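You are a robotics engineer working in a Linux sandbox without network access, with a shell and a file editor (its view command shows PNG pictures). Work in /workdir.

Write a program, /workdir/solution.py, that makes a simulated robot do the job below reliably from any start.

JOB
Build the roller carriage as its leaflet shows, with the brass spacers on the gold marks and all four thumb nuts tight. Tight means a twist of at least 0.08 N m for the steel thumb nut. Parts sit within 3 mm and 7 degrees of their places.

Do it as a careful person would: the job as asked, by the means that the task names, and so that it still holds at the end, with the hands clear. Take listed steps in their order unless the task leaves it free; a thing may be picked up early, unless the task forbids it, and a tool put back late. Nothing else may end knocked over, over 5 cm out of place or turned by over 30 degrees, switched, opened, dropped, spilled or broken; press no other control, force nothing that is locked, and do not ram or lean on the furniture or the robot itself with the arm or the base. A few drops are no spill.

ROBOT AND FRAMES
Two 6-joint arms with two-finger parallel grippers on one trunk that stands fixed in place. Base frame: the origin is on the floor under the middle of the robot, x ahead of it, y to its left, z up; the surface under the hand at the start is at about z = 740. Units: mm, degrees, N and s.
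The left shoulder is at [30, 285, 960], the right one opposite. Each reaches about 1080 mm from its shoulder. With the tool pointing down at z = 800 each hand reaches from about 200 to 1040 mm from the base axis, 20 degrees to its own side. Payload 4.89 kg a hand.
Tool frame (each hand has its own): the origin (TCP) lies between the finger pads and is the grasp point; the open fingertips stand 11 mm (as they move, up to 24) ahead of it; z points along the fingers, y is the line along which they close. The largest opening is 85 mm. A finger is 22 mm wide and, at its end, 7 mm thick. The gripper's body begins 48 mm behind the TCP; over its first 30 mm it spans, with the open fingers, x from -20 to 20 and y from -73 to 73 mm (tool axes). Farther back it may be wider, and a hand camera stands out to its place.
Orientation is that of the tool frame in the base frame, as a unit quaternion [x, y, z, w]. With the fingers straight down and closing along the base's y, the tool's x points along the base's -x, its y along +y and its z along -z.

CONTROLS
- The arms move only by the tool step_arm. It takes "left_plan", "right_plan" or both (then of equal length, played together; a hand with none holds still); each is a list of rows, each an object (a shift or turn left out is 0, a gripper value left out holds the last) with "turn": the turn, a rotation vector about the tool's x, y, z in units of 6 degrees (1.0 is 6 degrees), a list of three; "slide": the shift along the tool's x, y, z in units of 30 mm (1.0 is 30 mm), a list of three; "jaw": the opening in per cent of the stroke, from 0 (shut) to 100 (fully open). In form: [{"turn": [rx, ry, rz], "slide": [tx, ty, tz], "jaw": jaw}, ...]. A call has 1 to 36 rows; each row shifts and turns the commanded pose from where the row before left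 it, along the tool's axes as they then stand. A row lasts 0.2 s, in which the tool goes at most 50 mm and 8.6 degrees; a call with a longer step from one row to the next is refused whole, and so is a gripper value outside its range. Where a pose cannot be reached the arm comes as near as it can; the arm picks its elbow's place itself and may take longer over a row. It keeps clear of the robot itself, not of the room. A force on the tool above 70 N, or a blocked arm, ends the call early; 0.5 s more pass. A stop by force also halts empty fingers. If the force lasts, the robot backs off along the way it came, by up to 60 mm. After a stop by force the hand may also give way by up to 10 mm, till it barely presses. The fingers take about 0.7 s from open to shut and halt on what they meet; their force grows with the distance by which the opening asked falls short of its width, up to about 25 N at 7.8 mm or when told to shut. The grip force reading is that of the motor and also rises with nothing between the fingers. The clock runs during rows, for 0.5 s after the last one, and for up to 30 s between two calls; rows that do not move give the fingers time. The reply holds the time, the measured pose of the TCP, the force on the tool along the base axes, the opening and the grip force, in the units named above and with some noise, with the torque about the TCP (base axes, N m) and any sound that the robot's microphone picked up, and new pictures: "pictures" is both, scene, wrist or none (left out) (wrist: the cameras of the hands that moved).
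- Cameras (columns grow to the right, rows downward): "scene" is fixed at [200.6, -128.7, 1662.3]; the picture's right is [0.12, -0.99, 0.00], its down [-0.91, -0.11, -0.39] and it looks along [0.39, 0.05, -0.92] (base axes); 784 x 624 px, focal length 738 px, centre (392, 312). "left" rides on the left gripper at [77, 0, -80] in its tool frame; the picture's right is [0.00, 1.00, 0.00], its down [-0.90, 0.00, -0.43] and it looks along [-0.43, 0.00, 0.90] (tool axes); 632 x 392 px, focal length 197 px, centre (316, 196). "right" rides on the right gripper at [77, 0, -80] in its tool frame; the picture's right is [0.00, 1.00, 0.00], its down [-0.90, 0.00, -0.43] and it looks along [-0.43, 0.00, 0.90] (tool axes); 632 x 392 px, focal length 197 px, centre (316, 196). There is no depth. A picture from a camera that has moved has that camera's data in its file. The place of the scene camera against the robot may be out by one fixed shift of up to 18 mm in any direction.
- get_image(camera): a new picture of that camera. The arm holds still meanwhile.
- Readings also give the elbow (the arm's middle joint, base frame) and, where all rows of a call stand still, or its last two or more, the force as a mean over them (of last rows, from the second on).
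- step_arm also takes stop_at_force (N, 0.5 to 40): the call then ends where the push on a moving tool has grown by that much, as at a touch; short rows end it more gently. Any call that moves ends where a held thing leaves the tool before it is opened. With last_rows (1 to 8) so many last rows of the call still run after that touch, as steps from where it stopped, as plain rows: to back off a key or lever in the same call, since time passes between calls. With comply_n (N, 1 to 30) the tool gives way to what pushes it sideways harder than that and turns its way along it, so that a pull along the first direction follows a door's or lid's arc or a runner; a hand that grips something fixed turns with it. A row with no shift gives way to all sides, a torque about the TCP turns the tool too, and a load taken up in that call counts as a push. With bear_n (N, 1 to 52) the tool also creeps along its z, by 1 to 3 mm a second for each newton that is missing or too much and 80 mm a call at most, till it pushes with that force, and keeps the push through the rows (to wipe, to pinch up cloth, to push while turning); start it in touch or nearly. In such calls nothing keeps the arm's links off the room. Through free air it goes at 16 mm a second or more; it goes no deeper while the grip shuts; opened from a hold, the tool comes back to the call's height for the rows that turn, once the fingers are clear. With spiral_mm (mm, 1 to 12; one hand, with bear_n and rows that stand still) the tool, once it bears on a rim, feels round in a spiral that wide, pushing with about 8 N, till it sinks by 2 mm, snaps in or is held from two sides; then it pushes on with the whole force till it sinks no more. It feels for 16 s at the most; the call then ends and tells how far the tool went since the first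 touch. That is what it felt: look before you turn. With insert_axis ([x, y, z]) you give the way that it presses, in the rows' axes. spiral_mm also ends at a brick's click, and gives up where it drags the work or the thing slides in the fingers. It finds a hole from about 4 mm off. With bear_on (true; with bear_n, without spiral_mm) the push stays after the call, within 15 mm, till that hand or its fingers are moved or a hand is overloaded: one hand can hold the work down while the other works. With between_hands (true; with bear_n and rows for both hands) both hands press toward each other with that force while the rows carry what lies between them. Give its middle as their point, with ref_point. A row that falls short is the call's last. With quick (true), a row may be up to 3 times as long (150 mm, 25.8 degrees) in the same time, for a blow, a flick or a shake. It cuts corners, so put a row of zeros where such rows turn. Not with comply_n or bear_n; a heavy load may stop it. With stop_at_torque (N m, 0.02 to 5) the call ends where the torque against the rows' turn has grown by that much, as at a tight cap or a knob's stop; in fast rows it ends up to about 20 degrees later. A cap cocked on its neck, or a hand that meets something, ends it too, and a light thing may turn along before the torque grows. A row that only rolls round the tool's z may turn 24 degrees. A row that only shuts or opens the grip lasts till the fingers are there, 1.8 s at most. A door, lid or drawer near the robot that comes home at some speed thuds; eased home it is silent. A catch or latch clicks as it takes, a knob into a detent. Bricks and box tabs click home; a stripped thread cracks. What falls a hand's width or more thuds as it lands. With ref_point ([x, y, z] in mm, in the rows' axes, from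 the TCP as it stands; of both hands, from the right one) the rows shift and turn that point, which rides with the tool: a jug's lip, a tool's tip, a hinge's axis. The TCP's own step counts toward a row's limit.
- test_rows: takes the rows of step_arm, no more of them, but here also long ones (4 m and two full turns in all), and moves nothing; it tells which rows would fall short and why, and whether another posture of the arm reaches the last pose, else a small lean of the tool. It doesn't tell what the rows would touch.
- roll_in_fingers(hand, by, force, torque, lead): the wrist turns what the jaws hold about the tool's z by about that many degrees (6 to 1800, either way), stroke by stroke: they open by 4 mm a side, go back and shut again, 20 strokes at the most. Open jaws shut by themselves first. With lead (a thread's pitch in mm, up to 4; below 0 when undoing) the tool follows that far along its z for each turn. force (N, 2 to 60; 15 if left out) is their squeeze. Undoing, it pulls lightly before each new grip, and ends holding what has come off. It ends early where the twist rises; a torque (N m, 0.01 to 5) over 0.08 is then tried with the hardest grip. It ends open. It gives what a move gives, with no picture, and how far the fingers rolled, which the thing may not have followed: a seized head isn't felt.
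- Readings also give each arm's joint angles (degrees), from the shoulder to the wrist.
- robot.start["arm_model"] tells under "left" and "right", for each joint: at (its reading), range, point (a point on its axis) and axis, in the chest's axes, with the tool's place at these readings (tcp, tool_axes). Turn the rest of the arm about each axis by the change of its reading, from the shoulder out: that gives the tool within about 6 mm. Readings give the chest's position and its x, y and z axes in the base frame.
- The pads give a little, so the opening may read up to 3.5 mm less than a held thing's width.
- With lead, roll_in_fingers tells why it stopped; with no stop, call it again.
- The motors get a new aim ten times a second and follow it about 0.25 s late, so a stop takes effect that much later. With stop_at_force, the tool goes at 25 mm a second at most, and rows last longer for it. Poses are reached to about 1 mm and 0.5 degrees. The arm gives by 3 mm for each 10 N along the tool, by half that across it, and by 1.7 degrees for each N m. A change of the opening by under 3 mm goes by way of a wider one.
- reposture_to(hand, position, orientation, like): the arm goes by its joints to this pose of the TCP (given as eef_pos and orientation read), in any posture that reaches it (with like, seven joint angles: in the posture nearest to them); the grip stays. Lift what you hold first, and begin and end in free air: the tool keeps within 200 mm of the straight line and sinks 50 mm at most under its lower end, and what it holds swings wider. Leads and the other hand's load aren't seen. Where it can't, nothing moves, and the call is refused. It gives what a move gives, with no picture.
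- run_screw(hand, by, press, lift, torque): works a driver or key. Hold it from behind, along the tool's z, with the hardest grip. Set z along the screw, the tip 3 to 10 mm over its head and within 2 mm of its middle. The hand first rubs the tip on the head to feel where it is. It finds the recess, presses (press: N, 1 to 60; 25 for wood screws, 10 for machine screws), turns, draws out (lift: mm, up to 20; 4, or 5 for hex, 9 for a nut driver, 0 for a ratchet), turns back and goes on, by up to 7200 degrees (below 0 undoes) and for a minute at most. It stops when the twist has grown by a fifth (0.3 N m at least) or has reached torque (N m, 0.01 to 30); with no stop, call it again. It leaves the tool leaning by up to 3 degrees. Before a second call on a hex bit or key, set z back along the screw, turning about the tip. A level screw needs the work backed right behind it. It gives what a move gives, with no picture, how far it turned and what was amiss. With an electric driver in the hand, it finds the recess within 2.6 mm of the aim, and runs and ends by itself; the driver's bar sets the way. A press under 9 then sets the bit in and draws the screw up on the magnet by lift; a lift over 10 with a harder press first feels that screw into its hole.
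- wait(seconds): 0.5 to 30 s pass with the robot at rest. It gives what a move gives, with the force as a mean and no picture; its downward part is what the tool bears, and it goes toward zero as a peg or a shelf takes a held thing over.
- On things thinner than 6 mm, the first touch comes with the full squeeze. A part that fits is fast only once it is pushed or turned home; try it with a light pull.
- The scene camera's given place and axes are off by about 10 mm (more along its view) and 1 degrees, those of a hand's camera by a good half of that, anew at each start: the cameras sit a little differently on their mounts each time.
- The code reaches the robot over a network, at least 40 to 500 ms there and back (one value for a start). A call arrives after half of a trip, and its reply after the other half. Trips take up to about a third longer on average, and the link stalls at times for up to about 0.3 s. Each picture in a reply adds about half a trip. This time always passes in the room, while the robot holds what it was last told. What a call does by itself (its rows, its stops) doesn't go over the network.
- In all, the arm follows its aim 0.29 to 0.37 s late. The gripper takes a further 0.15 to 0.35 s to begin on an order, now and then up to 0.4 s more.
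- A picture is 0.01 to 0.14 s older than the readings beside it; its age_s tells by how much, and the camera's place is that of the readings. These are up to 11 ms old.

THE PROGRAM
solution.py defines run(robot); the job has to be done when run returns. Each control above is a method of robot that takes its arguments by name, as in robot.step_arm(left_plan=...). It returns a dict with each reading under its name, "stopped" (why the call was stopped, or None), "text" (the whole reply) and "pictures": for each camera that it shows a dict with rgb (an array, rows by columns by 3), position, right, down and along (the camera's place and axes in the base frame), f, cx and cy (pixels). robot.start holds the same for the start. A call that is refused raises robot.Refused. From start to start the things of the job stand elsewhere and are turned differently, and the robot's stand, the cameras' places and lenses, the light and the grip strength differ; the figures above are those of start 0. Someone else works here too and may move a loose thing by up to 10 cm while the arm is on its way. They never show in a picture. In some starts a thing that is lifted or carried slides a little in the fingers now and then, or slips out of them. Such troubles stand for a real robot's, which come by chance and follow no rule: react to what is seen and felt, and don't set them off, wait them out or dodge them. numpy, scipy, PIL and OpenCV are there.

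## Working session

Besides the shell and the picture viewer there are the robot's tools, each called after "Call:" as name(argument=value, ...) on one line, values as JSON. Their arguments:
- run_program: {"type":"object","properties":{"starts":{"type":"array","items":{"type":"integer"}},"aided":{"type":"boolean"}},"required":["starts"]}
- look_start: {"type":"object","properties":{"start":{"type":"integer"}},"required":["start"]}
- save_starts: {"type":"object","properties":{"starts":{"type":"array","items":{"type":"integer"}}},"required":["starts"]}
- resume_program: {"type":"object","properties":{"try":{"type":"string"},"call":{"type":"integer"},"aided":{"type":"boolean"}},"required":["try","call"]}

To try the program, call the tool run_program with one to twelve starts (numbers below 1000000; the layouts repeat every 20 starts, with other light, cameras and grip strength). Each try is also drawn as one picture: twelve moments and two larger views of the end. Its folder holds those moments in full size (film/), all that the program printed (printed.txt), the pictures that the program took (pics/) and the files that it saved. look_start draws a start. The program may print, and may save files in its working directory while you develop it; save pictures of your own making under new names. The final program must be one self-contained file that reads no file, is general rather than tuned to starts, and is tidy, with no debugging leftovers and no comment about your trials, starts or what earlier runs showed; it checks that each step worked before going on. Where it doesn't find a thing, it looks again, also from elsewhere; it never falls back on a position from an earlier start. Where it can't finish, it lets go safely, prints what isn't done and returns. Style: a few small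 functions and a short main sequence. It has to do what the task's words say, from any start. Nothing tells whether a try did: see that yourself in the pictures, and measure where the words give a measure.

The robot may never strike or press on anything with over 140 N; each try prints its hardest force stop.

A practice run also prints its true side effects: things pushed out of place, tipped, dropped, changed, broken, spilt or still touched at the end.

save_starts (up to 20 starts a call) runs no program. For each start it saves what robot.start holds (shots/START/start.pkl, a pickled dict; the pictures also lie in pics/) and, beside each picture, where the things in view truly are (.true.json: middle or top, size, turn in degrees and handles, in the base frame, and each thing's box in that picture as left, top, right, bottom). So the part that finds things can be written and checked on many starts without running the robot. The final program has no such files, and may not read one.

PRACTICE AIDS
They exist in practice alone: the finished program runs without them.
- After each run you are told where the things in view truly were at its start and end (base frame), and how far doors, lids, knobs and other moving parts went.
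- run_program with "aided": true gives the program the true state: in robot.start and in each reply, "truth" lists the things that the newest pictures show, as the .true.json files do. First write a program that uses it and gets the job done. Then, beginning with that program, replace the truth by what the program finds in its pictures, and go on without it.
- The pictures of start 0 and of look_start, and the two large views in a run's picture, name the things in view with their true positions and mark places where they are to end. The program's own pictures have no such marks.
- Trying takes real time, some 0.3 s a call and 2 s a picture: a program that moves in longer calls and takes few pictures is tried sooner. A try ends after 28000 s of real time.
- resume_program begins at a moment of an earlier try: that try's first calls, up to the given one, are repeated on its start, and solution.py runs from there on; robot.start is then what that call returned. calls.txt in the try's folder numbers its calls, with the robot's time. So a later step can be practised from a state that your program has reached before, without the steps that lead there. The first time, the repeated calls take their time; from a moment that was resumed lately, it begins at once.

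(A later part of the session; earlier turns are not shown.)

```bash
cd /workdir && cat dev/job.py
```

```text
from motion import *

# ---------------------------------------------------------------- finding things

TRAVEL = STUD_TOP + 12  # height of the fingertips over the bench on the way
LOOKOUTS = [((430, 0), 0), ((610, 0), 20), ((520, -200), 15), ((520, 200), 15), ((330, -100), 0)]  # place, lean
CAMERA_OFFSET = 77.0
CALIBRATION_POSES = [  # yaw, lean, cant; the plate's middle from the fingertips, in the tool's axes
    ((-50, 0, 0), (57, 60, 86)), ((-100, 0, 0), (57, 0, 64)), ((-30, 0, 15), (57, 0, 86)), ((20, 18, 0), (57, 0, 96)),
    ((70, 0, -15), (57, 0, 86)), ((140, 0, 0), (57, 0, 64)), ((80, 0, 0), (57, -60, 86))]


class Workplace:
    """The hands and what they have seen: the bench, the plate and the loose parts."""

    def __init__(self, robot):
        self.hands = [Hand(robot, side) for side in ARM_BASES]
        self.hand = self.hands[0]
        self.bench_z = NOMINAL_BENCH_Z
        self.spots = np.empty((0, 2))  # places where the bench is bare
        self.plate = None
        self.parts = []
        self.mounted = []  # steps of the leaflet
        self.trails = {}  # for each kind of part, the places where one may have been lost
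        self.misses = []  # where the hand has gone for a part in vain since it last got one

    def on_plate(self, xy):
        return self.plate.xy + turned(xy, self.plate.yaw)

    def close_up(self, xy):
        """Look for the plate from above that place. Gives the picture, or None if it isn't in it."""
        self.hand.travel(self.hand.reaching(xy + (72, 0), self.bench_z + 160, 0))
        view = self.hand.look()
        plate = find_plate(view, self.bench_z, self.plate)
        self.plate = plate or self.plate
        return plate and view

    def survey(self):
        """Look over the bench from high up till the plate is found. Gives a close picture of it."""
        guesses, bare = [], False
        for xy, lean in LOOKOUTS:
            self.hand.travel(pose(xy, CLEAR_Z, 0, lean))
            view = self.hand.look()
            rgb, grid = view.from_above((600, 0), self.bench_z, 600, 5)
            bare |= ndimage.binary_erosion(is_bench(rgb), iterations=3)
            self.spots = grid[::8, ::8][bare[::8, ::8]]
            guesses = sorted(guesses + [spot_plate(view, self.bench_z)], key=lambda guess: guess[0])
            if len(guesses) > 1 and (view := self.close_up(guesses.pop()[1])):
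                return view
        raise Trouble("the plate is nowhere to be seen")

    def calibrate_camera(self):
        """Learn how the working hand's camera sits, from views of the plate from all sides."""
        hand = self.hand
        mirror = np.sign(-hand.base[1])
        hand.open_to(0)
        for _ in range(3):
            views = [self.plate and self.close_up(self.plate.xy) or self.survey()]
            for angles, offset in CALIBRATION_POSES:
                goal = pose(self.plate.xy, self.bench_z + PLATE_THICKNESS, *np.multiply(angles, (mirror, 1, mirror)))
                goal[:3] -= attitude(goal).apply(np.multiply(offset, (1, mirror, 1)))
                hand.move(goal)
                views.append(hand.look())
            mount, bench_z, xy, yaw = calibrate(views, self.plate, self.bench_z)
            plates = [fit_plate(view, xy, yaw, bench_z) for view in views]
            if np.median([plate.support for plate in plates]) > 0.25 and all(
                    distance(plate.xy, xy) < 1.5 for plate in plates):
                hand.mount, self.bench_z, self.plate.xy, self.plate.yaw = mount, bench_z, xy, yaw
                return
        raise Trouble("the views of the plate don't agree")

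    def hand_for(self, xy):
        """The hand to work there, ready for it and with the other one out of its way."""
        best = min(self.hands, key=lambda hand: max(distance(xy, hand.base), UPRIGHT_REACH))
        if best is not self.hand:
            self.hand.park()
            self.hand = best
        if best.mount is None:
            self.calibrate_camera()
        return best

    def look_over(self, place):
        """Bring the hand above a place on the plate, square to it and with the camera over it. Gives the picture."""
        hand, xy = self.hand, self.on_plate(place)
        outward = [place * (1, 0), place * (0, 1)] if place[1] else [(0, -1), (0, 1)]
        aside = min((wrapped(self.plate.yaw + bearing(way) - hand.facing(xy)) for way in outward), key=abs)
        _, _, z, _, lean, _ = pose(xy, self.bench_z, 0) if hand.taken_at is None else hand.taken_at
        hand.travel(pose(xy, z + TRAVEL, hand.facing(xy) + aside, lean), step=30)
        hand.settle()
        return hand.look()

    def check_plate(self, place):
        """Measure the plate anew from above that place, or else from farther off. Gives the picture from the place."""
        view = self.look_over(place)
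        plate = max((fit_plate(view, self.plate.xy, self.plate.yaw, self.bench_z, REACHES[first:]) for first in (0, 2)),
                    key=lambda seen: seen.support)
        if plate.support > 0.25:
            self.plate = plate
            return view
        if not self.close_up(self.plate.xy):
            self.survey()
        return self.look_over(place)

    def solids(self):
        """The plate, then all that is known to be on it and around it."""
        plate = self.plate
        return ([Solid(outline, plate.xy, plate.yaw, PLATE_THICKNESS) for outline in [PLATE_RIM] + GOLD_MARKS]
                + [Solid(circle(4, stud), plate.xy, plate.yaw, STUD_TOP) for stud in STUDS]
                + [Solid(step.kind.edges[-1], self.on_plate(step.place), plate.yaw, step.seat + step.kind.height)
                   for step in self.mounted]
                + [Solid(part.kind.edges[-1], part.xy, part.yaw, part.kind.height) for part in self.parts])

    def misses_at(self, xy):
        return sum(distance(xy, miss) < 10 for miss in self.misses)

    def note_parts(self, view, centre, half):
        """Remember the flat parts in the picture, but none that leans on the plate or has been missed twice."""
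        kinds = dict.fromkeys(step.kind for step in LEAFLET[len(self.mounted):])
        seen = [part for part in find_parts(view, kinds, centre, half, self.bench_z)
                if self.misses_at(part.xy) < 2 and not self.solids()[0].covers(part.rim(-3)).any()]
        self.parts = seen + [old for old in self.parts if all(distance(old.xy, new.xy) > 14 for new in seen)]
        return seen

    def note_trail(self, kind, places):
        self.trails[kind] = [*self.trails.get(kind, []), *places]

    def off_trail(self, kind, xy):
        return np.min([distance(xy, place) for place in self.trails.get(kind, [self.plate.xy])], axis=0)

    def strays(self, view, kind):
        """What may be a lost part in the picture. Only the small ones roll far."""
        return [stray for stray in find_strays(view, kind, self.solids(), self.bench_z)
                if self.off_trail(kind, stray.xy) < (90 if kind in (ROLLER, BAR) else 400)
                and self.misses_at(stray.xy) < 5]

    def examine(self, view, kind):
        """Look straight down on what may be a lost part in the picture. Gives the first that lies awry, or None."""
        for guess in self.strays(view, kind) if kind in self.trails else []:
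            hand = self.hand_for(guess.xy)
            yaw = hand.homeward(guess.xy)
            hand.travel(pose(guess.xy + CAMERA_OFFSET * heading(yaw), self.bench_z + TRAVEL + 15, yaw))
            close = hand.look()
            self.note_parts(close, guess.xy, 100)
            for stray in self.strays(close, kind):
                if distance(stray.xy, guess.xy) < 30:
                    return stray

    def stray_on_plate(self, kind):
        return self.examine(self.close_up(self.plate.xy) or self.survey(), kind)

    def search(self, kind, askew):
        """Pictures of the whole bench, beginning where such a part is most likely to be."""
        spots = self.spots[distance(self.spots, self.plate.xy) < 520]
        while len(spots):
            spot = spots[self.off_trail(kind, spots).argmin()]
            hand = self.hand if distance(spot, self.hand.base) < UPRIGHT_REACH + 60 else self.hand_for(spot)
            hand.travel(hand.reaching(spot, self.bench_z + 136, hand.facing(spot) + askew) + pose((0, 0), 0, 0, 8))
            view = hand.look()
            yield view
            spots = spots[(distance(spots, spot) > 45) & ~view.shows_well(raised(spots, self.bench_z))]
        yield self.close_up(self.plate.xy) or self.survey()

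    def locate(self, kind):
        """A loose part of that kind, in whatever position. If none is known, the bench is searched twice over."""
        views = (view for askew in (0, 40) for view in self.search(kind, askew))
        while not (known := [part for part in self.parts if part.kind is kind]):
            if not (view := next(views, None)):
                raise Failure(f"no {kind.name} is to be seen")
            self.note_parts(view, view.eye, 260)
            if stray := self.examine(view, kind):
                return stray
        return max(known, key=lambda part: part.support)


# ---------------------------------------------------------------- taking parts from the bench

def grip_pose(work, hand, view, part):
    """The yaw, and the shift along the fingers' width, that leave the most room for the hand around the part."""
    kind, facing = part.kind, hand.facing(part.xy)
    tips = [(x, side * (kind.width / 2 + y), 2) for x in range(-12, 13, 4) for y in range(7, 22, 3) for side in (-1, 1)]
    knuckles = [(x, side * (kind.width / 2 + y), 36) for x in range(-20, 21, 5) for y in range(5, 46, 5)
                for side in (-1, 1)]
    line_of_sight = [(-x, y, STUD_TOP) for x in (45, 60) for y in (-15, 0, 15)]
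    underside = np.array(knuckles + tips + line_of_sight)
    leeway = max(9, 0.6 * kind.radius) if part.awry else 6
    options = np.array([(facing + wrapped(part.yaw + turn - facing, 180), shift)
                        for turn in range(0, 180, 10) for shift in np.linspace(-leeway, leeway, 7)])
    places = np.array([part.xy + turned(underside[:, :2] + (shift, 0), yaw) for yaw, shift in options])
    below, (yaws, shifts) = heights(work.solids(), places), options.T
    unknown = (below == 0) & ~is_bench(view.colours(raised(places, work.bench_z)))
    askew = abs(wrapped(part.yaw + 90 - yaws, 180 if part.awry else kind.symmetry or 10))
    cost = ((below > part.ground + underside[:, 2]).sum(1) / 10 + unknown[:, len(knuckles):].mean(1) + 0.06 * abs(shifts) / leeway
            + (askew if kind is BAR else 0.4 * (askew > 1))
            + abs(yaws - facing) / (900 if distance(part.xy, hand.base) < UPRIGHT_REACH else 100))
    return options[cost.argmin()]


def look_at(work, hand, part):
    """See the part afresh from where the hand is. Gives the picture and the new sighting."""
    view = hand.look()
    work.parts.remove(part)
    for seen in work.note_parts(view, part.xy, 120):
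        if seen.kind is part.kind and distance(seen.xy, part.xy) < 8:
            return view, seen
    raise Trouble(f"the {part.kind.name} isn't as it was seen before")


def drag_free(work, hand, view, part):
    """Press the shut fingers on a part that they can't get around, and draw it to where there is more room."""
    way = max(circle(25).points, key=lambda way: is_bench(view.colours(raised(part.rim(20) + way, work.bench_z))).sum())
    hand.rise_to(work.bench_z + 25)
    hand.open_to(0)
    hand.lower_to(work.bench_z + 2)
    hand.shift(z=-1.5)
    hand.move(hand.aim + pose(way, 0, 0), step=3, stop_at_force=2 * TOUCH)
    raise Trouble(f"the {part.kind.name} had to be drawn clear")


def pick(work, hand, part):
    """Grip a part that lies flat on the bench. Gives a picture of its surroundings and the part as last seen."""
    facing = hand.facing(part.xy)
    yaw = facing + wrapped(part.yaw + 90 - facing, part.kind.symmetry or 10)
    hand.travel(hand.reaching(part.xy, work.bench_z + TRAVEL, yaw))
    view, part = look_at(work, hand, part)
    yaw, shift = grip_pose(work, hand, view, part)
    hand.travel(hand.reaching(part.xy + shift * heading(yaw), work.bench_z + 30, yaw), step=12)
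    close_view, closer = look_at(work, hand, part)
    if part.kind is NUT and is_upturned(close_view, closer, top := work.bench_z + NUT.height):
        closer.xy, closer.turns = fit(close_view, NUT.edges[:1], closer.xy, 0, top, REACHES[2:]).xy, 2
    yaw += wrapped(closer.yaw - part.yaw, 60) if part.kind.symmetry else 0
    hand.move(hand.reaching(closer.xy + shift * heading(yaw), work.bench_z + 22, yaw), step=3)
    low = work.bench_z + 2.2 + 11 * heading(hand.aim[4])[1]
    if hand.lower_to(low, step=2.5) and hand.at[2] > low + 2.5:
        drag_free(work, hand, view, closer)
    work.parts.remove(closer)
    hand.grip(part.kind)
    return view, closer


def pick_stray(work, hand, part):
    """Grip a part that lies awry, as deep down as the fingers get. Gives the same as pick."""
    view = hand.look()
    yaw, shift = grip_pose(work, hand, view, part)
    hand.travel(hand.reaching(part.xy + shift * heading(yaw), work.bench_z + TRAVEL, yaw))
    hand.settle()
    if hand.lower_to(work.bench_z + part.ground + 2, step=3):
        hand.shift(z=1)
        hand.open_to(0)
        if hand.opening < 3:
            drag_free(work, hand, view, part)
    hand.grip(part.kind, anyhow=True)
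    if hand.shift(z=6, step=0.6, stop_at_force=3):
        hand.release()
        raise Trouble(f"what looked like a {part.kind.name} isn't loose")
    return view, part


def free_spot(work, hand, view, part):
    """A bare spot near the part, far from the bench's edges, where nothing is in the way of a leaning hand."""
    rgb, xy = view.from_above(part.xy, work.bench_z, 240, 3)
    room = 3 * ndimage.distance_transform_edt(np.pad(is_bench(rgb), 1))[1:-1:3, 1:-1:3].ravel()
    xy = xy[::3, ::3].reshape(-1, 2)
    inland = (distance(xy[:, None], work.spots) < 150).sum(1)
    plate = np.array([turned(work.plate.xy - spot, -hand.homeward(spot)) for spot in xy])
    behind = np.array([distance(spot - 130 * heading(hand.homeward(spot)), work.spots).min() for spot in xy])
    cramped = (abs(plate) < (250, 135)).all(1) | (behind > 40)
    unfit = (cramped & (part.turns > 0)) | (abs(distance(xy, hand.base) - 630) > 200)
    return xy[(2 * room.clip(0, part.kind.radius + 32) + inland - distance(xy, part.xy) / 10 - 50 * unfit).argmax()]


def tip_over(work, hand, part):
    """Give the part between the open fingers quarter turns: take it leaning one way, let it go leaning the other."""
    xy, yaw = hand.aim[:2], hand.aim[3]
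    for _ in range(part.turns):
        hand.move(pose(xy + 5 * heading(yaw), work.bench_z + 14, yaw, 30))
        hand.lower_to(work.bench_z + 6.5, step=1.5)
        hand.grip(part.kind, anyhow=True)
        hand.shift(z=12, step=6)
        hand.move(pose(xy, hand.aim[2], yaw, -60), swing=5)
        hand.lower_to(work.bench_z + 11, step=1.5)
        hand.release(FINGER_ROOM + 14)
        xy = xy - 3 * heading(yaw)


def set_right(work, hand, view, part):
    """Carry the part just gripped to a free spot and stand it up there."""
    spot = free_spot(work, hand, view, part)
    hand.rise_to(work.bench_z + TRAVEL)
    hand.travel(pose(spot, work.bench_z + 35, hand.homeward(spot), hand.aim[4]), step=30)
    hand.lower_to(work.bench_z + 2)
    hand.release()
    work.note_trail(part.kind, [spot])
    if part.kind is BAR:  # brush over it, in case it stands on edge
        hand.rise_to(work.bench_z + 15)
        hand.move(hand.aim + pose(25 * heading(hand.aim[3] + 90), 0, 0), step=4)
    else:
        tip_over(work, hand, part)
    hand.move(pose(hand.aim, work.bench_z + TRAVEL, hand.aim[3]))


def fetch(work, kind, stray):
    """Take up a part of that kind, the right way up, once the stray one (if any) is on the bench again."""
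    for _ in range(6):
        part, stray = stray or work.locate(kind), None
        hand = work.hand_for(part.xy)
        hand.open_to(kind.width + FINGER_ROOM)
        work.misses.append(part.xy)
        view, part = (pick_stray if part.awry else pick)(work, hand, part)
        work.misses.clear()
        if not (part.awry or part.turns):
            return hand.rise_to(hand.at[2] + TRAVEL)
        print(f"Putting a fallen {kind.name} right.")
        set_right(work, hand, view, part)
    raise Trouble(f"the {kind.name} doesn't stand up")


# ---------------------------------------------------------------- putting parts on

@dataclass
class Step:
    kind: Kind
    place: np.ndarray  # in the plate's axes
    seat: float        # height of the part's underside over the bench


LEAFLET = ([Step(ROUND, stud, 10) for stud in STUDS[:2]] + [Step(BRASS, stud, 10) for stud in STUDS[2:]]
           + [Step(ROLLER, stud, 22) for stud in STUDS] + [Step(BAR, stud * (1, 0), 34) for stud in STUDS[::2]]
           + [Step(NUT, stud, 49) for stud in STUDS])


def held_part(work, hand, view, kind):
    """Where the picture shows the part in the fingers."""
    top = hand.at[2] - hand.taken_at[2] + work.bench_z + kind.height
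    guesses = [(hand.at[:2], hand.at[3] + 90)] + [(seen.xy, seen.yaw) for seen in matches(view, kind, hand.at, 12, top)]
    part = max((fit(view, kind.edges, xy, yaw, top) for xy, yaw in guesses), key=lambda seen: seen.support)
    if not hand.holds(kind) or part.support < 0.3:
        raise Trouble(f"the {kind.name} has slipped")
    return part


def line_up(work, hand, step):
    """Bring the held part's hole, or a bar's two, just above the studs, with the part square to the plate."""
    view = work.check_plate(step.place * (0.7 if step.kind is BAR else 1))  # a bar would hide the plate's rim
    part = held_part(work, hand, view, step.kind)
    turn = wrapped(work.plate.yaw - part.yaw, step.kind.symmetry) if step.kind.symmetry else 0
    xy = work.on_plate(step.place) + turned(hand.at[:2] - part.xy, turn)
    hand.move(pose(xy, hand.taken_at[2] + STUD_TOP + 8, hand.at[3] + turn, hand.aim[4]), step=1.5, swing=2)


def slide_on(hand, step):
    """Lower the held part to its seat; false if it sticks. On a stud's tip it is eased off, then felt into place."""
    start, seat = hand.aim[2], hand.taken_at[2] + step.seat
    for attempt in range(7):
        if not (hand.lower_to(seat - 4.5, step=1.5) if step.kind is NUT else hand.lower_to(seat - 7, step=2.5)):
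            raise Trouble(f"the {step.kind.name} finds no seat")
        if attempt == 3 and hand.at[2] > seat + 5:
            hand.send([{}], bear_n=6, spiral_mm=3, insert_axis=attitude(hand.at).inv().apply(-UP).tolist())
        if hand.at[2] <= seat + 5:
            return True
        hand.shift(z=1.5, step=0.6)
    if hand.shift(z=start - hand.aim[2], step=2, stop_at_force=TOUCH):
        hand.lose(f"the {step.kind.name} is stuck on its stud")
    return False


def is_seated(work, step):
    """Feel whether a part that got away over its place has landed in it."""
    hand = work.hand_for(work.on_plate(step.place))
    hand.open_to(step.kind.width + 10)
    work.look_over(step.place)
    if hand.lower_to(work.bench_z + step.seat + 3, step=3):
        return False
    hand.open_to(0)
    seated = hand.holds(step.kind)
    hand.release(10)
    return seated


def mount(work, step):
    """Fetch a part and put it in its place. If one has just been lost, the plate is checked for it first."""
    lost_along, work.hand.lost_along, stray = work.hand.lost_along, None, None
    if lost_along is not None:
        work.note_trail(step.kind, lost_along)
        stray = work.stray_on_plate(step.kind)
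        if not stray and distance(lost_along[-1], work.on_plate(step.place)) < 40 and is_seated(work, step):
            return
        let_go(work)
    fetch(work, step.kind, stray)
    for _ in range(2):
        line_up(work, work.hand, step)
        if slide_on(work.hand, step):
            return work.hand.release(10)
    raise Trouble(f"the {step.kind.name} doesn't go on")


def let_go(work):
    """Lift the working hand off the work, after it has put what it still holds back where that was."""
    hand, back = work.hand, work.hand.taken_at
    hand.rise_to(work.bench_z + TRAVEL, step=12)
    if back is not None:
        hand.travel(pose(back, back[2] + 25, *back[3:]), step=30)
        hand.lower_to(back[2], step=3)
        hand.release()
        hand.rise_to(work.bench_z + TRAVEL)


# ---------------------------------------------------------------- tightening

STROKE = 300.0      # degrees that the wrist turns a nut in one grip
PITCH = 1.0
THREAD_TURNS = 6
TIGHT = 0.18        # N m


def regrip_nut(hand, xy, z, yaw, opening):
    hand.open_to(NUT.width + 9)
    if hand.aim[4:].any():
        hand.move(pose(xy, z, hand.aim[3]))
    hand.move(pose(xy, z, yaw), swing=23.5)
    hand.open_to(opening)


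def tighten(work, step):
    """Run the nut down stroke by stroke, then turn it slowly with a hard grip till it resists."""
    hand = work.hand_for(work.on_plate(step.place))
    hand.open_to(NUT.width + 9)
    work.check_plate(step.place)
    xy, z = work.on_plate(step.place), work.bench_z + step.seat - 1
    hand.move(pose(xy, work.bench_z + STUD_TOP + 8, hand.aim[3]), step=2)
    if hand.lower_to(z, step=3):
        raise Trouble("the fingers don't get around the thumb nut")
    run_down = 0
    for _ in range(14):
        regrip_nut(hand, xy, z, hand.facing(xy) + STROKE / 2, NUT.width - 4)
        start = hand.at[3]
        hand.shift(z=-PITCH * STROKE / 360, yaw=-STROKE, swing=23.5, stop_at_torque=0.09)
        run_down += start - hand.at[3]
        if run_down > 360 * THREAD_TURNS - 120:
            break
    resisted = 0
    for _ in range(8):
        regrip_nut(hand, xy, z, hand.facing(xy), 0)
        resisted += hand.shift(yaw=-105, swing=3, stop_at_torque=TIGHT) and hand.holds(NUT)
        if resisted == 2:
            break
    hand.open_to(NUT.width + 9)
    if resisted < 2:
        raise Trouble("the thumb nut doesn't get tight")


# ---------------------------------------------------------------- the job

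def insist(action, work, step, tries):
    for _ in range(tries):
        try:
            let_go(work)
            return action(work, step)
        except Trouble as trouble:
            print(f"Trying again: {trouble}.")
    raise Failure(f"{tries} tries with the {step.kind.name} were in vain")


def withdraw(work):
    with suppress(Trouble):
        let_go(work)
    with suppress(Trouble):
        work.hand.park()


def run(robot):
    work, steps = Workplace(robot), list(LEAFLET)
    try:
        for hand in reversed(work.hands):
            hand.rise_to(CLEAR_Z)
        work.hands[1].park()
        work.calibrate_camera()
        while steps:
            insist(mount, work, steps[0], tries=12)
            work.mounted.append(steps[0])
            if steps[0].kind is NUT:
                insist(tighten, work, steps[0], tries=3)
            steps.pop(0)
    except (Trouble, Failure, robot.Refused) as reason:
        print(f"Stopped: {reason}. Not done: {', '.join(step.kind.name for step in steps)}.")
    withdraw(work)
```

```bash
cd /workdir && cat dev/motion.py; cat dev/hooks.py; cat dev/x_notight.py; cat dev/build.py
```

```text
from vision import *

# ---------------------------------------------------------------- moving

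FINGERTIP = np.array([0.0, 0.0, 24.0])  # from the TCP, in the tool's axes
POINTING_DOWN = Rotation.from_quat([0, 1, 0, 0])
ARM_BASES = {"right": (60.0, -420.0), "left": (60.0, 420.0)}
UPRIGHT_REACH = 885.0  # from an arm's base, with the fingers straight down
WRIST_LENGTH = 280.0
CLEAR_Z = 1076.0  # fingertips above everything on the bench
TOUCH = 5.0  # N
FINGER_ROOM = 16.0  # how much wider than a part the fingers open to take it
EMPTY = 9.0  # fingers closer than this hold no part


class Trouble(Exception):
    """A step didn't work, but may do so when it is begun anew."""


class Failure(Exception):
    """The job can't be finished."""


def pose(xy, z, yaw, lean=0.0, cant=0.0):
    """A hand's pose: the point between its fingertips, its yaw, and how far the fingers point ahead and aside."""
    return np.array([xy[0], xy[1], z, yaw, lean, cant], float)


def attitude(at):
    return Rotation.from_euler("ZYX", at[3:] * [1, -1, -1], degrees=True) * POINTING_DOWN


def row(start, end):
    """The row of step_arm that leads from one pose to the next."""
    turn = attitude(start).inv() * attitude(end)
    slide = attitude(start).inv().apply(end[:3] - start[:3]) + FINGERTIP - turn.apply(FINGERTIP)
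    return {"slide": (slide / 30).round(6).tolist(), "turn": (turn.as_rotvec(degrees=True) / 6).round(6).tolist()}


class Hand:
    """One arm. aim is the pose it was last told, at the pose it measures."""

    def __init__(self, robot, side):
        self.robot, self.side, self.base = robot, side, np.array(ARM_BASES[side])
        self.mount = None
        self.taken_at = None  # the pose in which it took the part that it holds
        self.lost_along = None  # the way on which it has just lost one
        self.read(robot.start)
        self.aim = self.at

    def read(self, reply):
        self.tcp = np.array(reply[f"{self.side}_eef_pos"], float)
        self.opening, self.joints = reply[f"{self.side}_gripper_width"], reply[f"{self.side}_joint angles"]
        rotation = Rotation.from_quat(reply[f"{self.side}_orientation"])
        yaw, lean, cant = (rotation * POINTING_DOWN.inv()).as_euler("ZYX", degrees=True) * [1, -1, -1]
        tip = self.tcp + rotation.apply(FINGERTIP)
        self.at = pose(tip, tip[2], self.facing(tip) + wrapped(yaw - self.facing(tip)), lean, cant)

    def facing(self, xy):
        """The yaw there at which the wrist is mid-way in its range and the camera is on the robot's side."""
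        return bearing(xy[:2] - self.base)

    def homeward(self, xy):
        """A yaw there that heads past the robot on this arm's side, with the camera on the far side."""
        return self.facing(xy) + 135 * np.sign(self.base[1])

    def reaching(self, xy, z, yaw):
        """The pose there, with no more lean than it takes to reach so far."""
        lean = np.degrees(max(distance(xy, self.base) - UPRIGHT_REACH, 0) / WRIST_LENGTH)
        return pose(xy, z, yaw, min(lean / max(heading(yaw - self.facing(xy))[0], 0.5), 25))

    def send(self, rows, goal=None, **options):
        reply = self.robot.step_arm(**{f"{self.side}_plan": rows}, **options)
        self.read(reply)
        if "row's line" in (reply["stopped"] or ""):
            self.aim = pose(self.aim, self.at[2], *self.aim[3:])
        elif reply["stopped"] or "out of reach" in reply["text"]:
            self.aim = self.at
        elif goal is not None:
            self.aim = goal
        if self.taken_at is not None and self.opening < EMPTY:
            self.lose("the part has slipped out of the fingers")
        return reply

    def lose(self, reason):
        """Give the held part up for lost. The fingers open, since they may have shut on a stud in its stead."""
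        self.lost_along = np.linspace(self.taken_at[:2], self.at[:2], 12)
        self.release()
        raise Trouble(reason)

    def settle(self):
        """Give the aim as an absolute pose, so that the errors of relative rows don't add up."""
        rotation = attitude(self.aim)
        self.read(self.robot.reposture_to(hand=self.side, position=(self.aim[:3] - rotation.apply(FINGERTIP)).tolist(),
                                          orientation=rotation.as_quat().tolist(), like=self.joints))

    def move(self, goal, step=45.0, swing=7.5, **stop):
        """Go straight to a pose, by step mm and swing degrees a row. True if the stop asked for ended the move."""
        span = goal - self.aim
        count = int(max(np.linalg.norm(span[:3]) / step, np.linalg.norm(span[3:]) / swing)) + 1
        path = np.linspace(self.aim, goal, count + 1)
        for first in range(1, count + 1, 36):
            leg = [self.aim, *path[first:first + 36]]
            stopped = self.send([row(*pair) for pair in zip(leg, leg[1:])], leg[-1], **stop)["stopped"]
            if stopped and "left the tool" in stopped:  # late news of a loss that is already known
                return self.move(goal, step, swing, **stop)
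            if stopped and not stop:
                raise Trouble(stopped)
            if stopped:
                return True
        return False

    def shift(self, z=0.0, yaw=0.0, **options):
        return self.move(self.aim + pose((0, 0), z, yaw), **options)

    def rise_to(self, z, step=20.0):
        if z > self.aim[2] + 2:
            self.shift(z=z - self.aim[2], step=step)

    def travel(self, goal, step=45.0):
        """Go up, across and down to a pose."""
        self.rise_to(goal[2], step)
        if self.aim[2] > goal[2] + 20:
            self.move(pose(goal, self.aim[2], *goal[3:]), step)
        self.move(goal, step)

    def lower_to(self, z, step=2.0):
        """Go straight down; true if it touched something on the way."""
        return self.shift(z=z - self.aim[2], step=step, stop_at_force=TOUCH)

    def open_to(self, width):
        self.send([{"jaw": min(width / 0.85, 100)}])

    def holds(self, kind, anyhow=False):
        """Whether the opening is that of such a part, held across its width or anyhow."""
        if anyhow:
            return EMPTY < self.opening < np.hypot(kind.width, kind.height) + 3
        return -2 < self.opening - kind.width < 3

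    def grip(self, kind, anyhow=False):
        self.open_to(0)
        if not self.holds(kind, anyhow):
            self.release()
            raise Trouble(f"the fingers missed the {kind.name}")
        self.taken_at = pose(self.aim, self.at[2], *self.aim[3:])

    def release(self, room=FINGER_ROOM):
        self.taken_at = None
        self.open_to(self.opening + room)

    def look(self):
        picture = self.send([{}], pictures="wrist")["pictures"][self.side]
        return View(picture, self.tcp, self.mount)

    def park(self):
        self.travel(pose(self.base + (280, 0), CLEAR_Z, 0))


# ================================================================ DEV HOOKS
import pickle as _pk, time as _time, traceback as _tb
np.set_printoptions(suppress=True, precision=2, linewidth=200)
KINDS = (ROUND, BRASS, ROLLER, BAR, NUT)
_LOG = open('log.txt', 'w', buffering=1); _VIEWS = []; _S = dict(call=0, t=0, truth=[], t0=_time.time(), depth=0, work=None)
def _say(*a): print(f"[{_S['call']} {_S['t']:.0f}s rt{_time.time()-_S['t0']:.0f}]" + ' ' * _S['depth'], *a, file=_LOG)
def _short(x):
    if isinstance(x, Sighting): return f"<{x.kind.name + '*' * x.turns + '~' * x.awry if x.kind else ''} {x.xy} yaw {x.yaw:.1f} sup {x.support:.2f} gr {x.growth}{' on %d' % x.ground if x.awry else ''}>"
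    if isinstance(x, Kind): return x.name
    if isinstance(x, Step): return f"{x.kind.name}@{x.place}"
    if isinstance(x, (Workplace, View, Edge)): return ''
    if isinstance(x, Hand): return x.side
    if isinstance(x, (list, tuple)): return '[' + ' '.join(_short(i) for i in x) + ']'
    if isinstance(x, float): return f'{x:.2f}'
    return str(x)
_SEEN = []
def _news(t):
    key = (t['name'], *np.round(np.array(t['centre']) / 5), t.get('tilt'))
    new = key not in _SEEN and t.get('tilt', 0) > 3; _SEEN.append(key)
    if new: _say('    NEW', t)
    return new
_send = Hand.send
_settle = Hand.settle
def _logged_settle(self):
    before = self.at - self.aim; _settle(self); _S['call'] += 1; _say('  . settle', before, self.at - self.aim)
Hand.settle = _logged_settle
_read = Hand.read
def _logged_read(self, r): _S['reply'] = r; _read(self, r)
Hand.read = _logged_read
def _logged_send(self, rows, goal=None, **o):
    try: return _send(self, rows, goal, **o)
    finally: _log_send(self, rows, o)
def _log_send(self, rows, o):
    r = _S['reply']; _S['call'] += 1; _S['t'] = r['time_s']; h = self.side
    what = f"jaw{rows[0]['jaw']*.85:.0f}" if 'jaw' in rows[0] else f'{len(rows)}r'
    _say(f"  . {h[0]} {what} {({k: v for k, v in o.items() if k != 'insert_axis'}) or ''} at {self.at} F {r[h+'_wrist_force']} Mz {r[h+'_moment'][2]} w {self.opening} g {r[h+'_finger_force']} j7 {r[h+'_joint angles'][6]}", (r['stopped'] or '')[11:110], *[l[:140] for l in r['text'].split('\n') if not l.startswith(('left_', 'right_', 'chest', 'time', 'stopped', 'picture')) and 'joints allow' not in l and 'pics/' not in l])
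    if r.get('truth') and ('pictures' in o or self.taken_at is not None):
        _S['truth'] = r['truth']
        _say('    T', [(t['name'].split()[-1][:5], t['centre'], t.get('yaw'), t.get('tilt')) for t in r['truth'] if 'plate' in t['name'] or (distance(t['centre'], self.at) < 25 or _news(t)) and 'box' not in t['name'] and 'leaf' not in t['name']])
    if 'pictures' in o:
        p = r['pictures'][h]
        _VIEWS.append(dict(call=_S['call'], side=h, tcp=self.tcp, at=self.at, mount=self.mount, taken_at=self.taken_at, truth=r.get('truth'), bench_z=_S['work'].bench_z,
                           plate=_S['work'].plate and (_S['work'].plate.xy, _S['work'].plate.yaw), stack=[f.name for f in _tb.extract_stack() if not f.name.startswith('_')][-5:], step=_S.get('step'), mounted=len(_S['work'].mounted), parts=[(KINDS.index(p.kind), p.xy, p.yaw) for p in _S['work'].parts],
                           picture=dict(p, rgb=cv2.imencode('.png', np.asarray(p['rgb']))[1])))
    return r
Hand.send = _logged_send
def _wrap(owner, name, quiet=False):
    f = owner.get(name) if isinstance(owner, dict) else getattr(owner, name, None)
    if f is None: return
    def _g(*a, **k):
        for x in a:
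            if isinstance(x, Step): _S['step'] = (x.kind.name, x.place, x.seat)
            if isinstance(x, Workplace): _S['work'] = x
        if not quiet: _say('>', name, _short(a))
        _S['depth'] += 1
        try: out = f(*a, **k)
        except Exception as e: _say('!', name, repr(e)); raise
        finally: _S['depth'] -= 1
        if out is not None: _say('<', name, _short(out), _short(a[0].plate) if name == 'check_plate' else '')
        return out
    if isinstance(owner, dict): owner[name] = _g
    else: setattr(owner, name, _g)
for _n in 'mount pick line_up slide_on is_seated tighten drag_free pick_stray set_right tip_over'.split(): _wrap(globals(), _n)
for _n in 'held_part look_at calibrate find_plate grip_pose free_spot'.split(): _wrap(globals(), _n, True)
for _n in 'locate __init__'.split(): _wrap(Workplace, _n)
for _n in 'check_plate examine strays'.split(): _wrap(Workplace, _n, True)
_run = run
def run(robot):
    try: _run(robot)
    finally: _pk.dump(_VIEWS, open('views.pkl', 'wb')); print(f"calls {_S['call']} rt {_time.time()-_S['t0']:.0f}")
def tighten(work, step): pass
"""usage: build.py [extra dev files...]; without any it writes the clean final file"""
import sys,re
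D='/workdir/dev/'
text=''
for n in ['vision','motion','job']:
    text+=re.sub(r'\Afrom \w+ import \*\n','\n',open(D+n+'.py').read())
for n in sys.argv[1:]: text+=open(D+n+'.py').read()
import symtable,builtins
env={'__name__':'__main__'}; import os,tempfile; os.chdir(tempfile.mkdtemp()); exec(compile(text,'solution.py','exec'),env)
def walk(t):
    for y in t.get_symbols():
        if y.is_global() and y.is_referenced(): yield y.get_name()
    for c in t.get_children(): yield from walk(c)
top=symtable.symtable(text,"s","exec"); used=set(walk(top)); missing=[n for c in top.get_children() for n in walk(c) if n not in env and not hasattr(builtins,n)]
assert not missing, missing
print('unused:',[n for n in env if n not in used and not n.startswith('_') and n!='run'])
open('/workdir/solution.py','w').write(text); print(len(text.splitlines()),'lines')
```

```bash
cd /workdir && cat dev/vision.py
```

```text
from contextlib import suppress
from dataclasses import dataclass, replace

import cv2
import numpy as np
from scipy import ndimage
from scipy.linalg import eigvalsh
from scipy.optimize import least_squares
from scipy.spatial.transform import Rotation

# ---------------------------------------------------------------- the kit (mm, degrees)

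NOMINAL_BENCH_Z = 740.0
PLATE_HALF = np.array([58.0, 62.0])
PLATE_THICKNESS = 10.0
STUDS = np.array([[-34.0, -40.0], [-34.0, 40.0], [34.0, -40.0], [34.0, 40.0]])  # plain pair, then gold pair
STUD_TOP = 60.0
GOLD_RADIUS = 13.0
UP = np.array([0.0, 0.0, 1.0])
LIGHT, GREEN = (0.3, 0.5, 0.2), (-1.4, 2.0, -0.6)


def heading(degrees):
    """Level unit vector(s) at that angle from the base's x."""
    angle = np.radians(degrees)
    return np.stack([np.cos(angle), np.sin(angle)], axis=-1)


def turned(xy, degrees):
    c, s = heading(degrees)
    return np.asarray(xy) @ np.array([[c, s], [-s, c]])


def bearing(xy):
    return np.degrees(np.arctan2(xy[1], xy[0]))


def wrapped(degrees, period=360.0):
    return (degrees + period / 2) % period - period / 2


def raised(xy, z):
    """Level coordinates with a height added."""
    xy = np.asarray(xy, float)
    return np.concatenate([xy, np.broadcast_to(z, xy.shape[:-1])[..., None]], axis=-1)


def distance(a, b):
    return np.linalg.norm(np.asarray(a)[..., :2] - np.asarray(b)[..., :2], axis=-1)


@dataclass
class Edge:
    """A closed edge, depth under a top face. rising: the mix of red, green and blue that grows outward, if known."""
    points: np.ndarray
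    normals: np.ndarray
    rising: tuple = None
    depth: float = 0.0

    def around(self, xy, yaw, margin=0.0):
        """Its points in the base frame, moved outward by margin."""
        return xy + turned(self.points + margin * self.normals, yaw)


def circle(radius, centre=(0.0, 0.0), **traits):
    normals = heading(np.linspace(0, 360, int(12 + 4 * radius), endpoint=False))
    return Edge(centre + radius * normals, normals, **traits)


def polygon(apothems, half_sides, **traits):
    points, normals = [], []
    for k, (apothem, half) in enumerate(zip(apothems, half_sides)):
        angle = 360 * k / len(apothems)
        along = np.linspace(-0.85 * half, 0.85 * half, int(5 + half / 2))
        points.append(apothem * heading(angle) + np.outer(along, heading(angle + 90)))
        normals.append(np.tile(heading(angle), (len(along), 1)))
    return Edge(np.vstack(points), np.vstack(normals), **traits)


@dataclass(eq=False)
class Kind:
    name: str
    width: float     # between the fingers
    height: float
    radius: float    # of the circle around it
    symmetry: float  # the least turn that maps it on itself; 0 if it is round
    edges: list      # the outline last


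BORE = circle(4.2, rising=LIGHT)
ROUND = Kind("round spacer", 16.2, 12, 8, 0, [BORE, circle(7.9)])
BRASS = Kind("brass spacer", 17, 12, 10, 60, [BORE, polygon([8.4] * 6, [4.4] * 6)])
ROLLER = Kind("guide roller", 31.7, 12, 16, 0, [BORE, circle(9.0), circle(16.1, depth=2.5)])
BAR = Kind("bridge bar", 22, 9, 53, 180,
           [circle(4.4, (0, y), rising=LIGHT) for y in (-40, 40)] + [polygon([11, 52] * 2, [52, 11] * 2)])
NUT = Kind("thumb nut", 19.7, 14, 10, 0, [circle(3.1, rising=LIGHT), circle(9.7)])
PLATE_RIM = polygon(np.tile(PLATE_HALF, 2), np.tile(PLATE_HALF[::-1], 2), rising=GREEN, depth=1.0)
GOLD_MARKS = [circle(GOLD_RADIUS, stud) for stud in STUDS[2:]]


# ---------------------------------------------------------------- seeing

BENCH_RGB = np.array([95.0, 122.0, 107.0])
REACHES = (10, 6, 3, 1.8, 1.2)  # how far from its supposed place the plate's rim is sought, round by round
OPPONENT = np.array([[0.3, -1.5, 0.0], [0.5, 1.5, 1.0], [0.2, 0.0, -1.0]])


def greenness(rgb):
    """About 1 on the bench, lit or shaded, 0 on grey things and below 0 on warm ones."""
    return (rgb[..., 1] - 0.7 * rgb[..., 0] - 0.3 * rgb[..., 2]) / (rgb.sum(-1) + 10) / 0.07


def warmth(rgb):
    """About 0 on grey things, 0.3 on gold and 0.5 on orange."""
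    return (rgb[..., 0] - rgb[..., 2]) / (rgb.sum(-1) + 10)


def is_bench(rgb):
    return (greenness(rgb) > 0.45) & (warmth(rgb) < 0.08)


def is_plate(rgb):
    return ~is_bench(rgb) & (warmth(rgb) < 0.1) & (rgb[..., 1] > 0) & (rgb[..., 1] < BENCH_RGB[1])


def is_orange(rgb):
    return greenness(rgb) < -1


def is_brassy(rgb):
    return (warmth(rgb) > 0.06) & ~is_orange(rgb)


def is_grey(rgb):
    return (warmth(rgb) <= 0.06) & ~is_bench(rgb)


def white_balanced(rgb):
    """The picture scaled so that the green bench has its usual colour."""
    rgb = rgb.astype(np.float32)
    soft = cv2.blur(rgb, (5, 5))[::4, ::4].reshape(-1, 3)
    soft = soft[(warmth(soft) < 0.1) & (soft[:, 1] > 35)]
    green = greenness(soft)
    bench = soft[green >= np.percentile(green, 95) - 0.35]
    return rgb * (BENCH_RGB / np.median(bench, axis=0)).astype(np.float32)


class View:
    """A hand picture with the camera's pose. mount: its shift from the TCP and its twist, in its own axes."""

    def __init__(self, picture, tcp, mount):
        self.rgb = white_balanced(picture["rgb"])
        self.focal = picture["f"]
        self.centre = np.array([picture["cx"], picture["cy"]]) - 0.5
        self.stated_axes = np.array([picture["right"], picture["down"], picture["along"]]).T
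        self.tcp = np.array(tcp, float)
        self.remount(np.r_[(picture["position"] - self.tcp) @ self.stated_axes, 0, 0, 0] if mount is None else mount)

    def remount(self, mount):
        self.mount = mount
        self.eye = self.tcp + self.stated_axes @ mount[:3]
        self.axes = self.stated_axes @ Rotation.from_rotvec(mount[3:], degrees=True).as_matrix()

    def pixels(self, points):
        local = (points - self.eye) @ self.axes
        return self.centre + self.focal * local[..., :2] / np.maximum(local[..., 2:], 1e-3)

    def on_plane(self, pixels, z):
        rays = raised((pixels - self.centre) / self.focal, 1.0) @ self.axes.T
        return self.eye[:2] + rays[..., :2] * ((z - self.eye[2]) / rays[..., 2])[..., None]

    def colours(self, points):
        """The colours seen at a list or grid of points; black outside the picture."""
        uv = np.clip(self.pixels(points), -9, 9999).astype(np.float32).reshape(len(points), -1, 2)
        return cv2.remap(self.rgb, uv, None, cv2.INTER_CUBIC).clip(0).reshape(points.shape)

    def shows_well(self, points):
        """Which points are near, well inside the picture and clear of the fingers."""
        u, v = (self.pixels(points) - self.centre).T
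        return (abs(u) < 230) & (v > -165) & (v < 10) & (distance(points, self.eye) < 220)

    def from_above(self, centre, z, half, cell):
        """A square of the level plane at z, redrawn as a map: its colours and their coordinates."""
        steps = np.arange(-half, half + cell / 2, cell)
        xy = np.stack(np.meshgrid(centre[0] + steps, centre[1] + steps), axis=-1)
        return self.colours(raised(xy, z)), xy


def trace(view, points, normals, reach, rising):
    """How far along each normal the picture's edge lies from its point; NaN where there is none."""
    cell = 0.1 if reach < 3 else 0.3
    steps = np.arange(-reach - 8 * cell, reach + 8.5 * cell, cell)
    rgb = view.colours(points[:, None] + raised(normals, 0.0)[:, None] * steps[:, None])
    tones = (rgb @ rising).clip(10) if rising else rgb @ OPPONENT
    slope = ndimage.gaussian_filter1d(tones, 3, axis=1, order=1)[:, 8:-8] / cell
    strength = slope if rising else np.linalg.norm(slope, axis=2)
    peak = strength.argmax(axis=1)
    clear = (peak > 0) & (peak < strength.shape[1] - 1) & (strength.max(axis=1) > 4) & (rgb.sum(2).min(1) > 0)
    gaps = steps[8:-8][peak]
    if rising is GREEN:
        clear &= is_plate(view.colours(points + raised(normals * (gaps[:, None] - 2.5), 0.0)))
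    return np.where(clear, gaps, np.nan)


def placed(edge, view, xy, yaw, z):
    """The edge's points and normals in the base frame. Of the plate, it is the outline as the camera sees it."""
    points, normals = edge.around(xy, yaw), turned(edge.normals, yaw)
    depth = edge.depth
    if edge is PLATE_RIM:
        depth = np.where(((view.eye[:2] - points) * normals).sum(1) > 0, PLATE_THICKNESS - depth, depth)
    return raised(points, z - depth), normals


@dataclass(eq=False)
class Sighting:
    xy: np.ndarray
    yaw: float
    support: float      # the share of its edges seen where they should be, in the direction where it is least
    growth: np.ndarray  # by how much each edge looks wider than it should
    kind: Kind = None
    awry: bool = False  # whether it lies otherwise than flat on the bench
    ground: float = 0   # height of what it lies on
    turns: int = 0      # quarter turns that it takes to stand it up

    def rim(self, margin):
        return self.kind.edges[-1].around(self.xy, self.yaw, margin)


def fit(view, edges, xy, yaw, z, reaches=(1.8, 1.2, 1.0), firmness=2.0):
    """Shift and turn a top face at height z till its edges lie on those of the picture."""
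    xy, growth = np.array(xy, float), np.zeros(len(edges))
    for reach in reaches:
        rows, gaps = [], []
        for k, edge in enumerate(edges):
            points, normals = placed(edge, view, xy, yaw, z)
            lever = (turned(points[:, :2] - xy, 90) * normals).sum(1) * np.radians(1)
            rows.append(np.column_stack([normals, lever, np.tile(np.eye(len(edges))[k], (len(points), 1))]))
            points += raised(normals * growth[k], 0.0)
            gaps.append(growth[k] + trace(view, points, normals, reach, edge.rising))
        rows, gaps = np.vstack(rows), np.nan_to_num(np.concatenate(gaps), nan=1e3)
        stiffness, change = np.diag([0.1, 0.1, 1e-4] + [firmness] * len(edges)), np.zeros(rows.shape[1])
        for scale in np.geomspace(reach, reach / 3, 6):
            weighted = rows.T / (1 + ((gaps - rows @ change) / scale) ** 2) ** 2
            change = np.linalg.solve(weighted @ rows + stiffness, weighted @ gaps)
        xy, yaw, growth = xy + change[:2], yaw + change[2], change[3:]
    pixel = np.linalg.norm(view.eye - raised(xy, z)) / view.focal
    agrees, normals = abs(gaps - rows @ change) < 0.25 + 0.25 * pixel, rows[:, :2]
    support = eigvalsh(normals[agrees].T @ normals[agrees], normals.T @ normals)[0]
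    return Sighting(xy, yaw, support, growth)


def fit_plate(view, xy, yaw, bench_z, reaches=REACHES, firmness=1e3):
    return fit(view, [PLATE_RIM], xy, yaw, bench_z + PLATE_THICKNESS, reaches, firmness)


def spot_plate(view, bench_z):
    """The picture's best likeness of a plate with bench all round it: how good it is, its middle, a side's yaw."""
    rgb, xy = view.from_above(view.tcp, bench_z + PLATE_THICKNESS, 450, 3)
    bench = is_bench(rgb).astype(np.float32)
    body = (is_plate(rgb) | is_orange(rgb)).astype(np.float32)
    window = xy[:67, :67] - xy[33, 33]
    guesses = []
    for yaw in range(0, 90, 5):
        out = abs(turned(window, -yaw)).max(-1) - PLATE_HALF.mean()
        inside, around = out < -4, (out > 4) & (out < 14)
        score = cv2.filter2D(body, -1, inside / inside.sum()) * cv2.filter2D(bench, -1, around / around.sum())
        guesses.append((score.max(), xy.reshape(-1, 2)[score.argmax()], yaw))
    return max(guesses, key=lambda guess: guess[0])


def find_plate(view, bench_z, former=None):
    """The plate in a close picture, or None. Its yaw points to the gold marks, or follows a former sighting's."""
    _, middle, yaw = spot_plate(view, bench_z)
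    plate = max((fit_plate(view, middle, yaw + turn, bench_z, firmness=2) for turn in (0, 90)),
                key=lambda seen: seen.support)
    if plate.support < 0.25:
        return None
    if former:
        plate.yaw = former.yaw + wrapped(plate.yaw - former.yaw, 180)
        return plate
    rings = plate.xy + turned(STUDS[:, None] + circle(0.7 * GOLD_RADIUS).points, plate.yaw)
    gold = (warmth(view.colours(raised(rings, bench_z + PLATE_THICKNESS))) > 0.12).reshape(2, -1).mean(1)
    plate.yaw += 180 * (gold[0] > gold[1])
    return plate if abs(gold[0] - gold[1]) > 0.35 else None


def calibrate(views, plate, bench_z):
    """From several views of the plate: the camera's mount, the bench's height, the plate's place and yaw."""
    guess = solution = np.r_[views[0].mount, bench_z, plate.xy, plate.yaw]
    leeway = np.r_[[8] * 3, [2] * 3, 5, [1e3] * 3]

    def misfit(state, marks):
        gaps = [(state - guess) / leeway * 0.2]
        for view, edge, found, pixels in marks:
            view.remount(state[:6])
            points, normals = placed(edge, view, state[7:9], state[9], state[6] + PLATE_THICKNESS)
            seen = view.on_plane(pixels, points[found, 2])
            gaps.append(((seen - points[found, :2]) * normals[found]).sum(1))
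        return np.concatenate(gaps)

    for reaches in ((20, 12, 7, 4), (3, 1.5), (1.5,)):
        marks, top = [], solution[6] + PLATE_THICKNESS
        for view in views:
            view.remount(solution[:6])
            seen = fit_plate(view, solution[7:9], solution[9], solution[6], reaches, firmness=2)
            for edge in [PLATE_RIM] + GOLD_MARKS:
                points, normals = placed(edge, view, seen.xy, seen.yaw, top)
                gaps = trace(view, points, normals, 1.5 * reaches[-1], edge.rising)
                found = ~np.isnan(gaps)
                marks.append((view, edge, found, view.pixels((points + raised(normals * gaps[:, None], 0.0))[found])))
        solution = least_squares(misfit, solution, args=(marks,), loss="cauchy", f_scale=reaches[-1] / 5).x
    return solution[:6], solution[6], solution[7:9], solution[9]


def edge_directions(rgb):
    """The direction of the edge in each cell of a map as a doubled angle (cos, sin), fading where it is plain."""
    tones = cv2.GaussianBlur(np.log(rgb + 20) @ OPPONENT.astype(np.float32), (0, 0), 0.7)
    down, across = np.gradient(tones, axis=(0, 1))
    slope = across + 1j * down
    return (slope ** 2).sum(2) / ((abs(slope) ** 2).sum(2) + 0.04 ** 2)


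def likeness(directions, edges, yaw):
    """How well the edges, turned by yaw, agree with the map's around each of its millimetre cells."""
    points = turned(np.vstack([edge.points for edge in edges]), yaw).round().astype(int)
    normals = turned(np.vstack([edge.normals for edge in edges]), yaw) @ [1, 1j]
    half = abs(points).max()
    stencil = np.zeros((2 * half + 1,) * 2, np.complex64)
    np.add.at(stencil, (points[:, 1] + half, points[:, 0] + half), normals ** 2 / len(points))
    return cv2.filter2D(directions.real, -1, stencil.real) + cv2.filter2D(directions.imag, -1, stencil.imag)


def matches(view, kind, centre, half, z):
    """Where, in a square around centre, the picture shows the top of such a part at height z."""
    rgb, xy = view.from_above(centre, z, int(half + kind.radius + 3), 1)
    directions = edge_directions(rgb)
    yaws = np.arange(0, kind.symmetry or 1, 150 / kind.radius)
    scores = np.array([likeness(directions, kind.edges, yaw) for yaw in yaws])
    best = scores.max(0) * (abs(xy - centre[:2]).max(2) <= half)
    found = []
    for cell in zip(*np.nonzero((best == ndimage.maximum_filter(best, 15)) & (best > 0.42))):
        seen = fit(view, kind.edges, xy[cell], yaws[scores[(slice(None), *cell)].argmax()], z)
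        seen.kind = kind
        seen.support = (seen.support + best[cell]) / 2 - 0.3 * (abs(seen.growth) - 0.5).clip(0).sum()
        found.append(seen)
    return found


def looks_right(view, part, top):
    """Whether the part's top has the colour of its kind, and the bench shows beside it."""
    beside = view.colours(raised(part.rim(3), top))
    face = np.median(view.colours(raised(part.xy + circle(6).points, top)), axis=0)
    coloured = part.kind is BAR or (is_brassy(face) if part.kind is BRASS else is_grey(face))
    return coloured and is_bench(beside).mean() > 0.25


def is_upturned(view, nut, top):
    """Whether a close picture shows a thumb nut's collar in place of its even top."""
    light = ndimage.uniform_filter1d(view.colours(raised(nut.xy + circle(6.5).points, top)) @ LIGHT, 3, mode="wrap")
    return nut.support - 4 * light.std() / light.mean() < 0.42


def find_parts(view, kinds, centre, half, bench_z):
    """The parts of those kinds that lie flat on the bench in a square around centre."""
    parts = []
    found = [seen for kind in kinds for seen in matches(view, kind, centre, half, bench_z + kind.height)
             if seen.support > 0.55 and looks_right(view, seen, bench_z + kind.height)]
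    for seen in sorted(found, key=lambda seen: -seen.support):
        if all(distance(seen.xy, part.xy) > 14 for part in parts):
            parts.append(seen)
    return parts


@dataclass
class Solid:
    """Something that stands on the bench: its outline and how high it reaches."""
    outline: Edge
    xy: np.ndarray
    yaw: float
    height: float

    def covers(self, xy):
        limits = (self.outline.points * self.outline.normals).sum(1)
        return (turned(xy - self.xy, -self.yaw) @ self.outline.normals.T < limits).all(-1)

    def silhouette(self, view, bench_z, margin):
        rim = self.outline.around(self.xy, self.yaw, margin)
        corners = view.pixels(np.vstack([raised(rim, bench_z + z) for z in (min(self.height, 10), self.height)]))
        hull = cv2.convexHull(corners.clip(-9999, 9999).round().astype(np.int32))
        return cv2.fillConvexPoly(np.zeros(view.rgb.shape[:2], np.uint8), hull, 1) > 0


def heights(solids, xy):
    return np.max([solid.height * solid.covers(xy) for solid in solids], axis=0)


def loose_patches(view, kind, solids, bench_z):
    """The pixels of each patch in that kind's colour that lies amid bench or plate and is none of the known solids."""
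    plate, *known = solids
    free, ground = np.ones(view.rgb.shape[:2], bool), is_bench(view.rgb) | plate.silhouette(view, bench_z, 0)
    for solid in known:
        ground |= (shape := solid.silhouette(view, bench_z, 1.5))
        if (solid.outline is BAR.edges[-1]) == (kind is BAR):
            free &= ~shape
    light = view.rgb @ LIGHT
    black = light[plate.silhouette(view, bench_z, -3) & free & is_plate(view.rgb)]
    grey = is_grey(view.rgb) & (light > 1.3 * (np.percentile(black, 80) if len(black) else 45))
    coloured = {BAR: is_orange(view.rgb), BRASS: is_brassy(view.rgb)}.get(kind, grey)
    patches, count = ndimage.label(ndimage.binary_opening(ndimage.binary_fill_holes(coloured & free), iterations=2))
    for patch in (patches == label + 1 for label in range(count)):
        if ground[ndimage.binary_dilation(patch, iterations=6) & ~patch].mean() > 0.4:
            yield np.argwhere(patch)[:, ::-1]


def find_on_gold(view, plate, bench_z):
    """Brass spacers that stand beside a stud on its gold mark, where their colour doesn't show."""
    studs = plate.xy + turned(STUDS[2:], plate.yaw)
    return [replace(seen, awry=True, ground=PLATE_THICKNESS)
            for seen in matches(view, BRASS, plate.xy, 80, bench_z + PLATE_THICKNESS + BRASS.height)
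            if seen.support > 0.6 and 9 < distance(studs, seen.xy).min() < 25]


def find_strays(view, kind, solids, bench_z):
    """Patches with the colour and size of such a part in any position, on the bench or on top of the solids."""
    strays = find_on_gold(view, solids[0], bench_z) if kind is BRASS else []
    for pixels in loose_patches(view, kind, solids, bench_z):
        for ground in sorted({0, *(solid.height for solid in solids)}, reverse=True):
            spread = view.on_plane(pixels, bench_z + ground + 10)
            if np.median(heights(solids, spread[::7])) >= ground:
                break
        xy, sides, yaw = cv2.minAreaRect(spread.astype(np.float32))
        middle = raised(xy, bench_z + ground + 10)
        slant = np.linalg.norm(view.eye - middle) / (view.eye - middle)[2]
        longest = (1.05 * np.hypot(2 * kind.radius, kind.height) + 1) * slant * (1.25 if kind is BAR else 1)
        if view.shows_well(middle) and min(sides) > 0.8 * kind.height and 1.2 * kind.radius < max(sides) < longest:
            yaw += 90 * ((sides[0] < sides[1]) != (kind is BAR))
            toppled = min(sides) < (kind.width + kind.height) / 2
            strays.append(Sighting(middle[:2], yaw, 0, np.sort(sides), kind, True, ground, int(toppled)))
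    return strays
```

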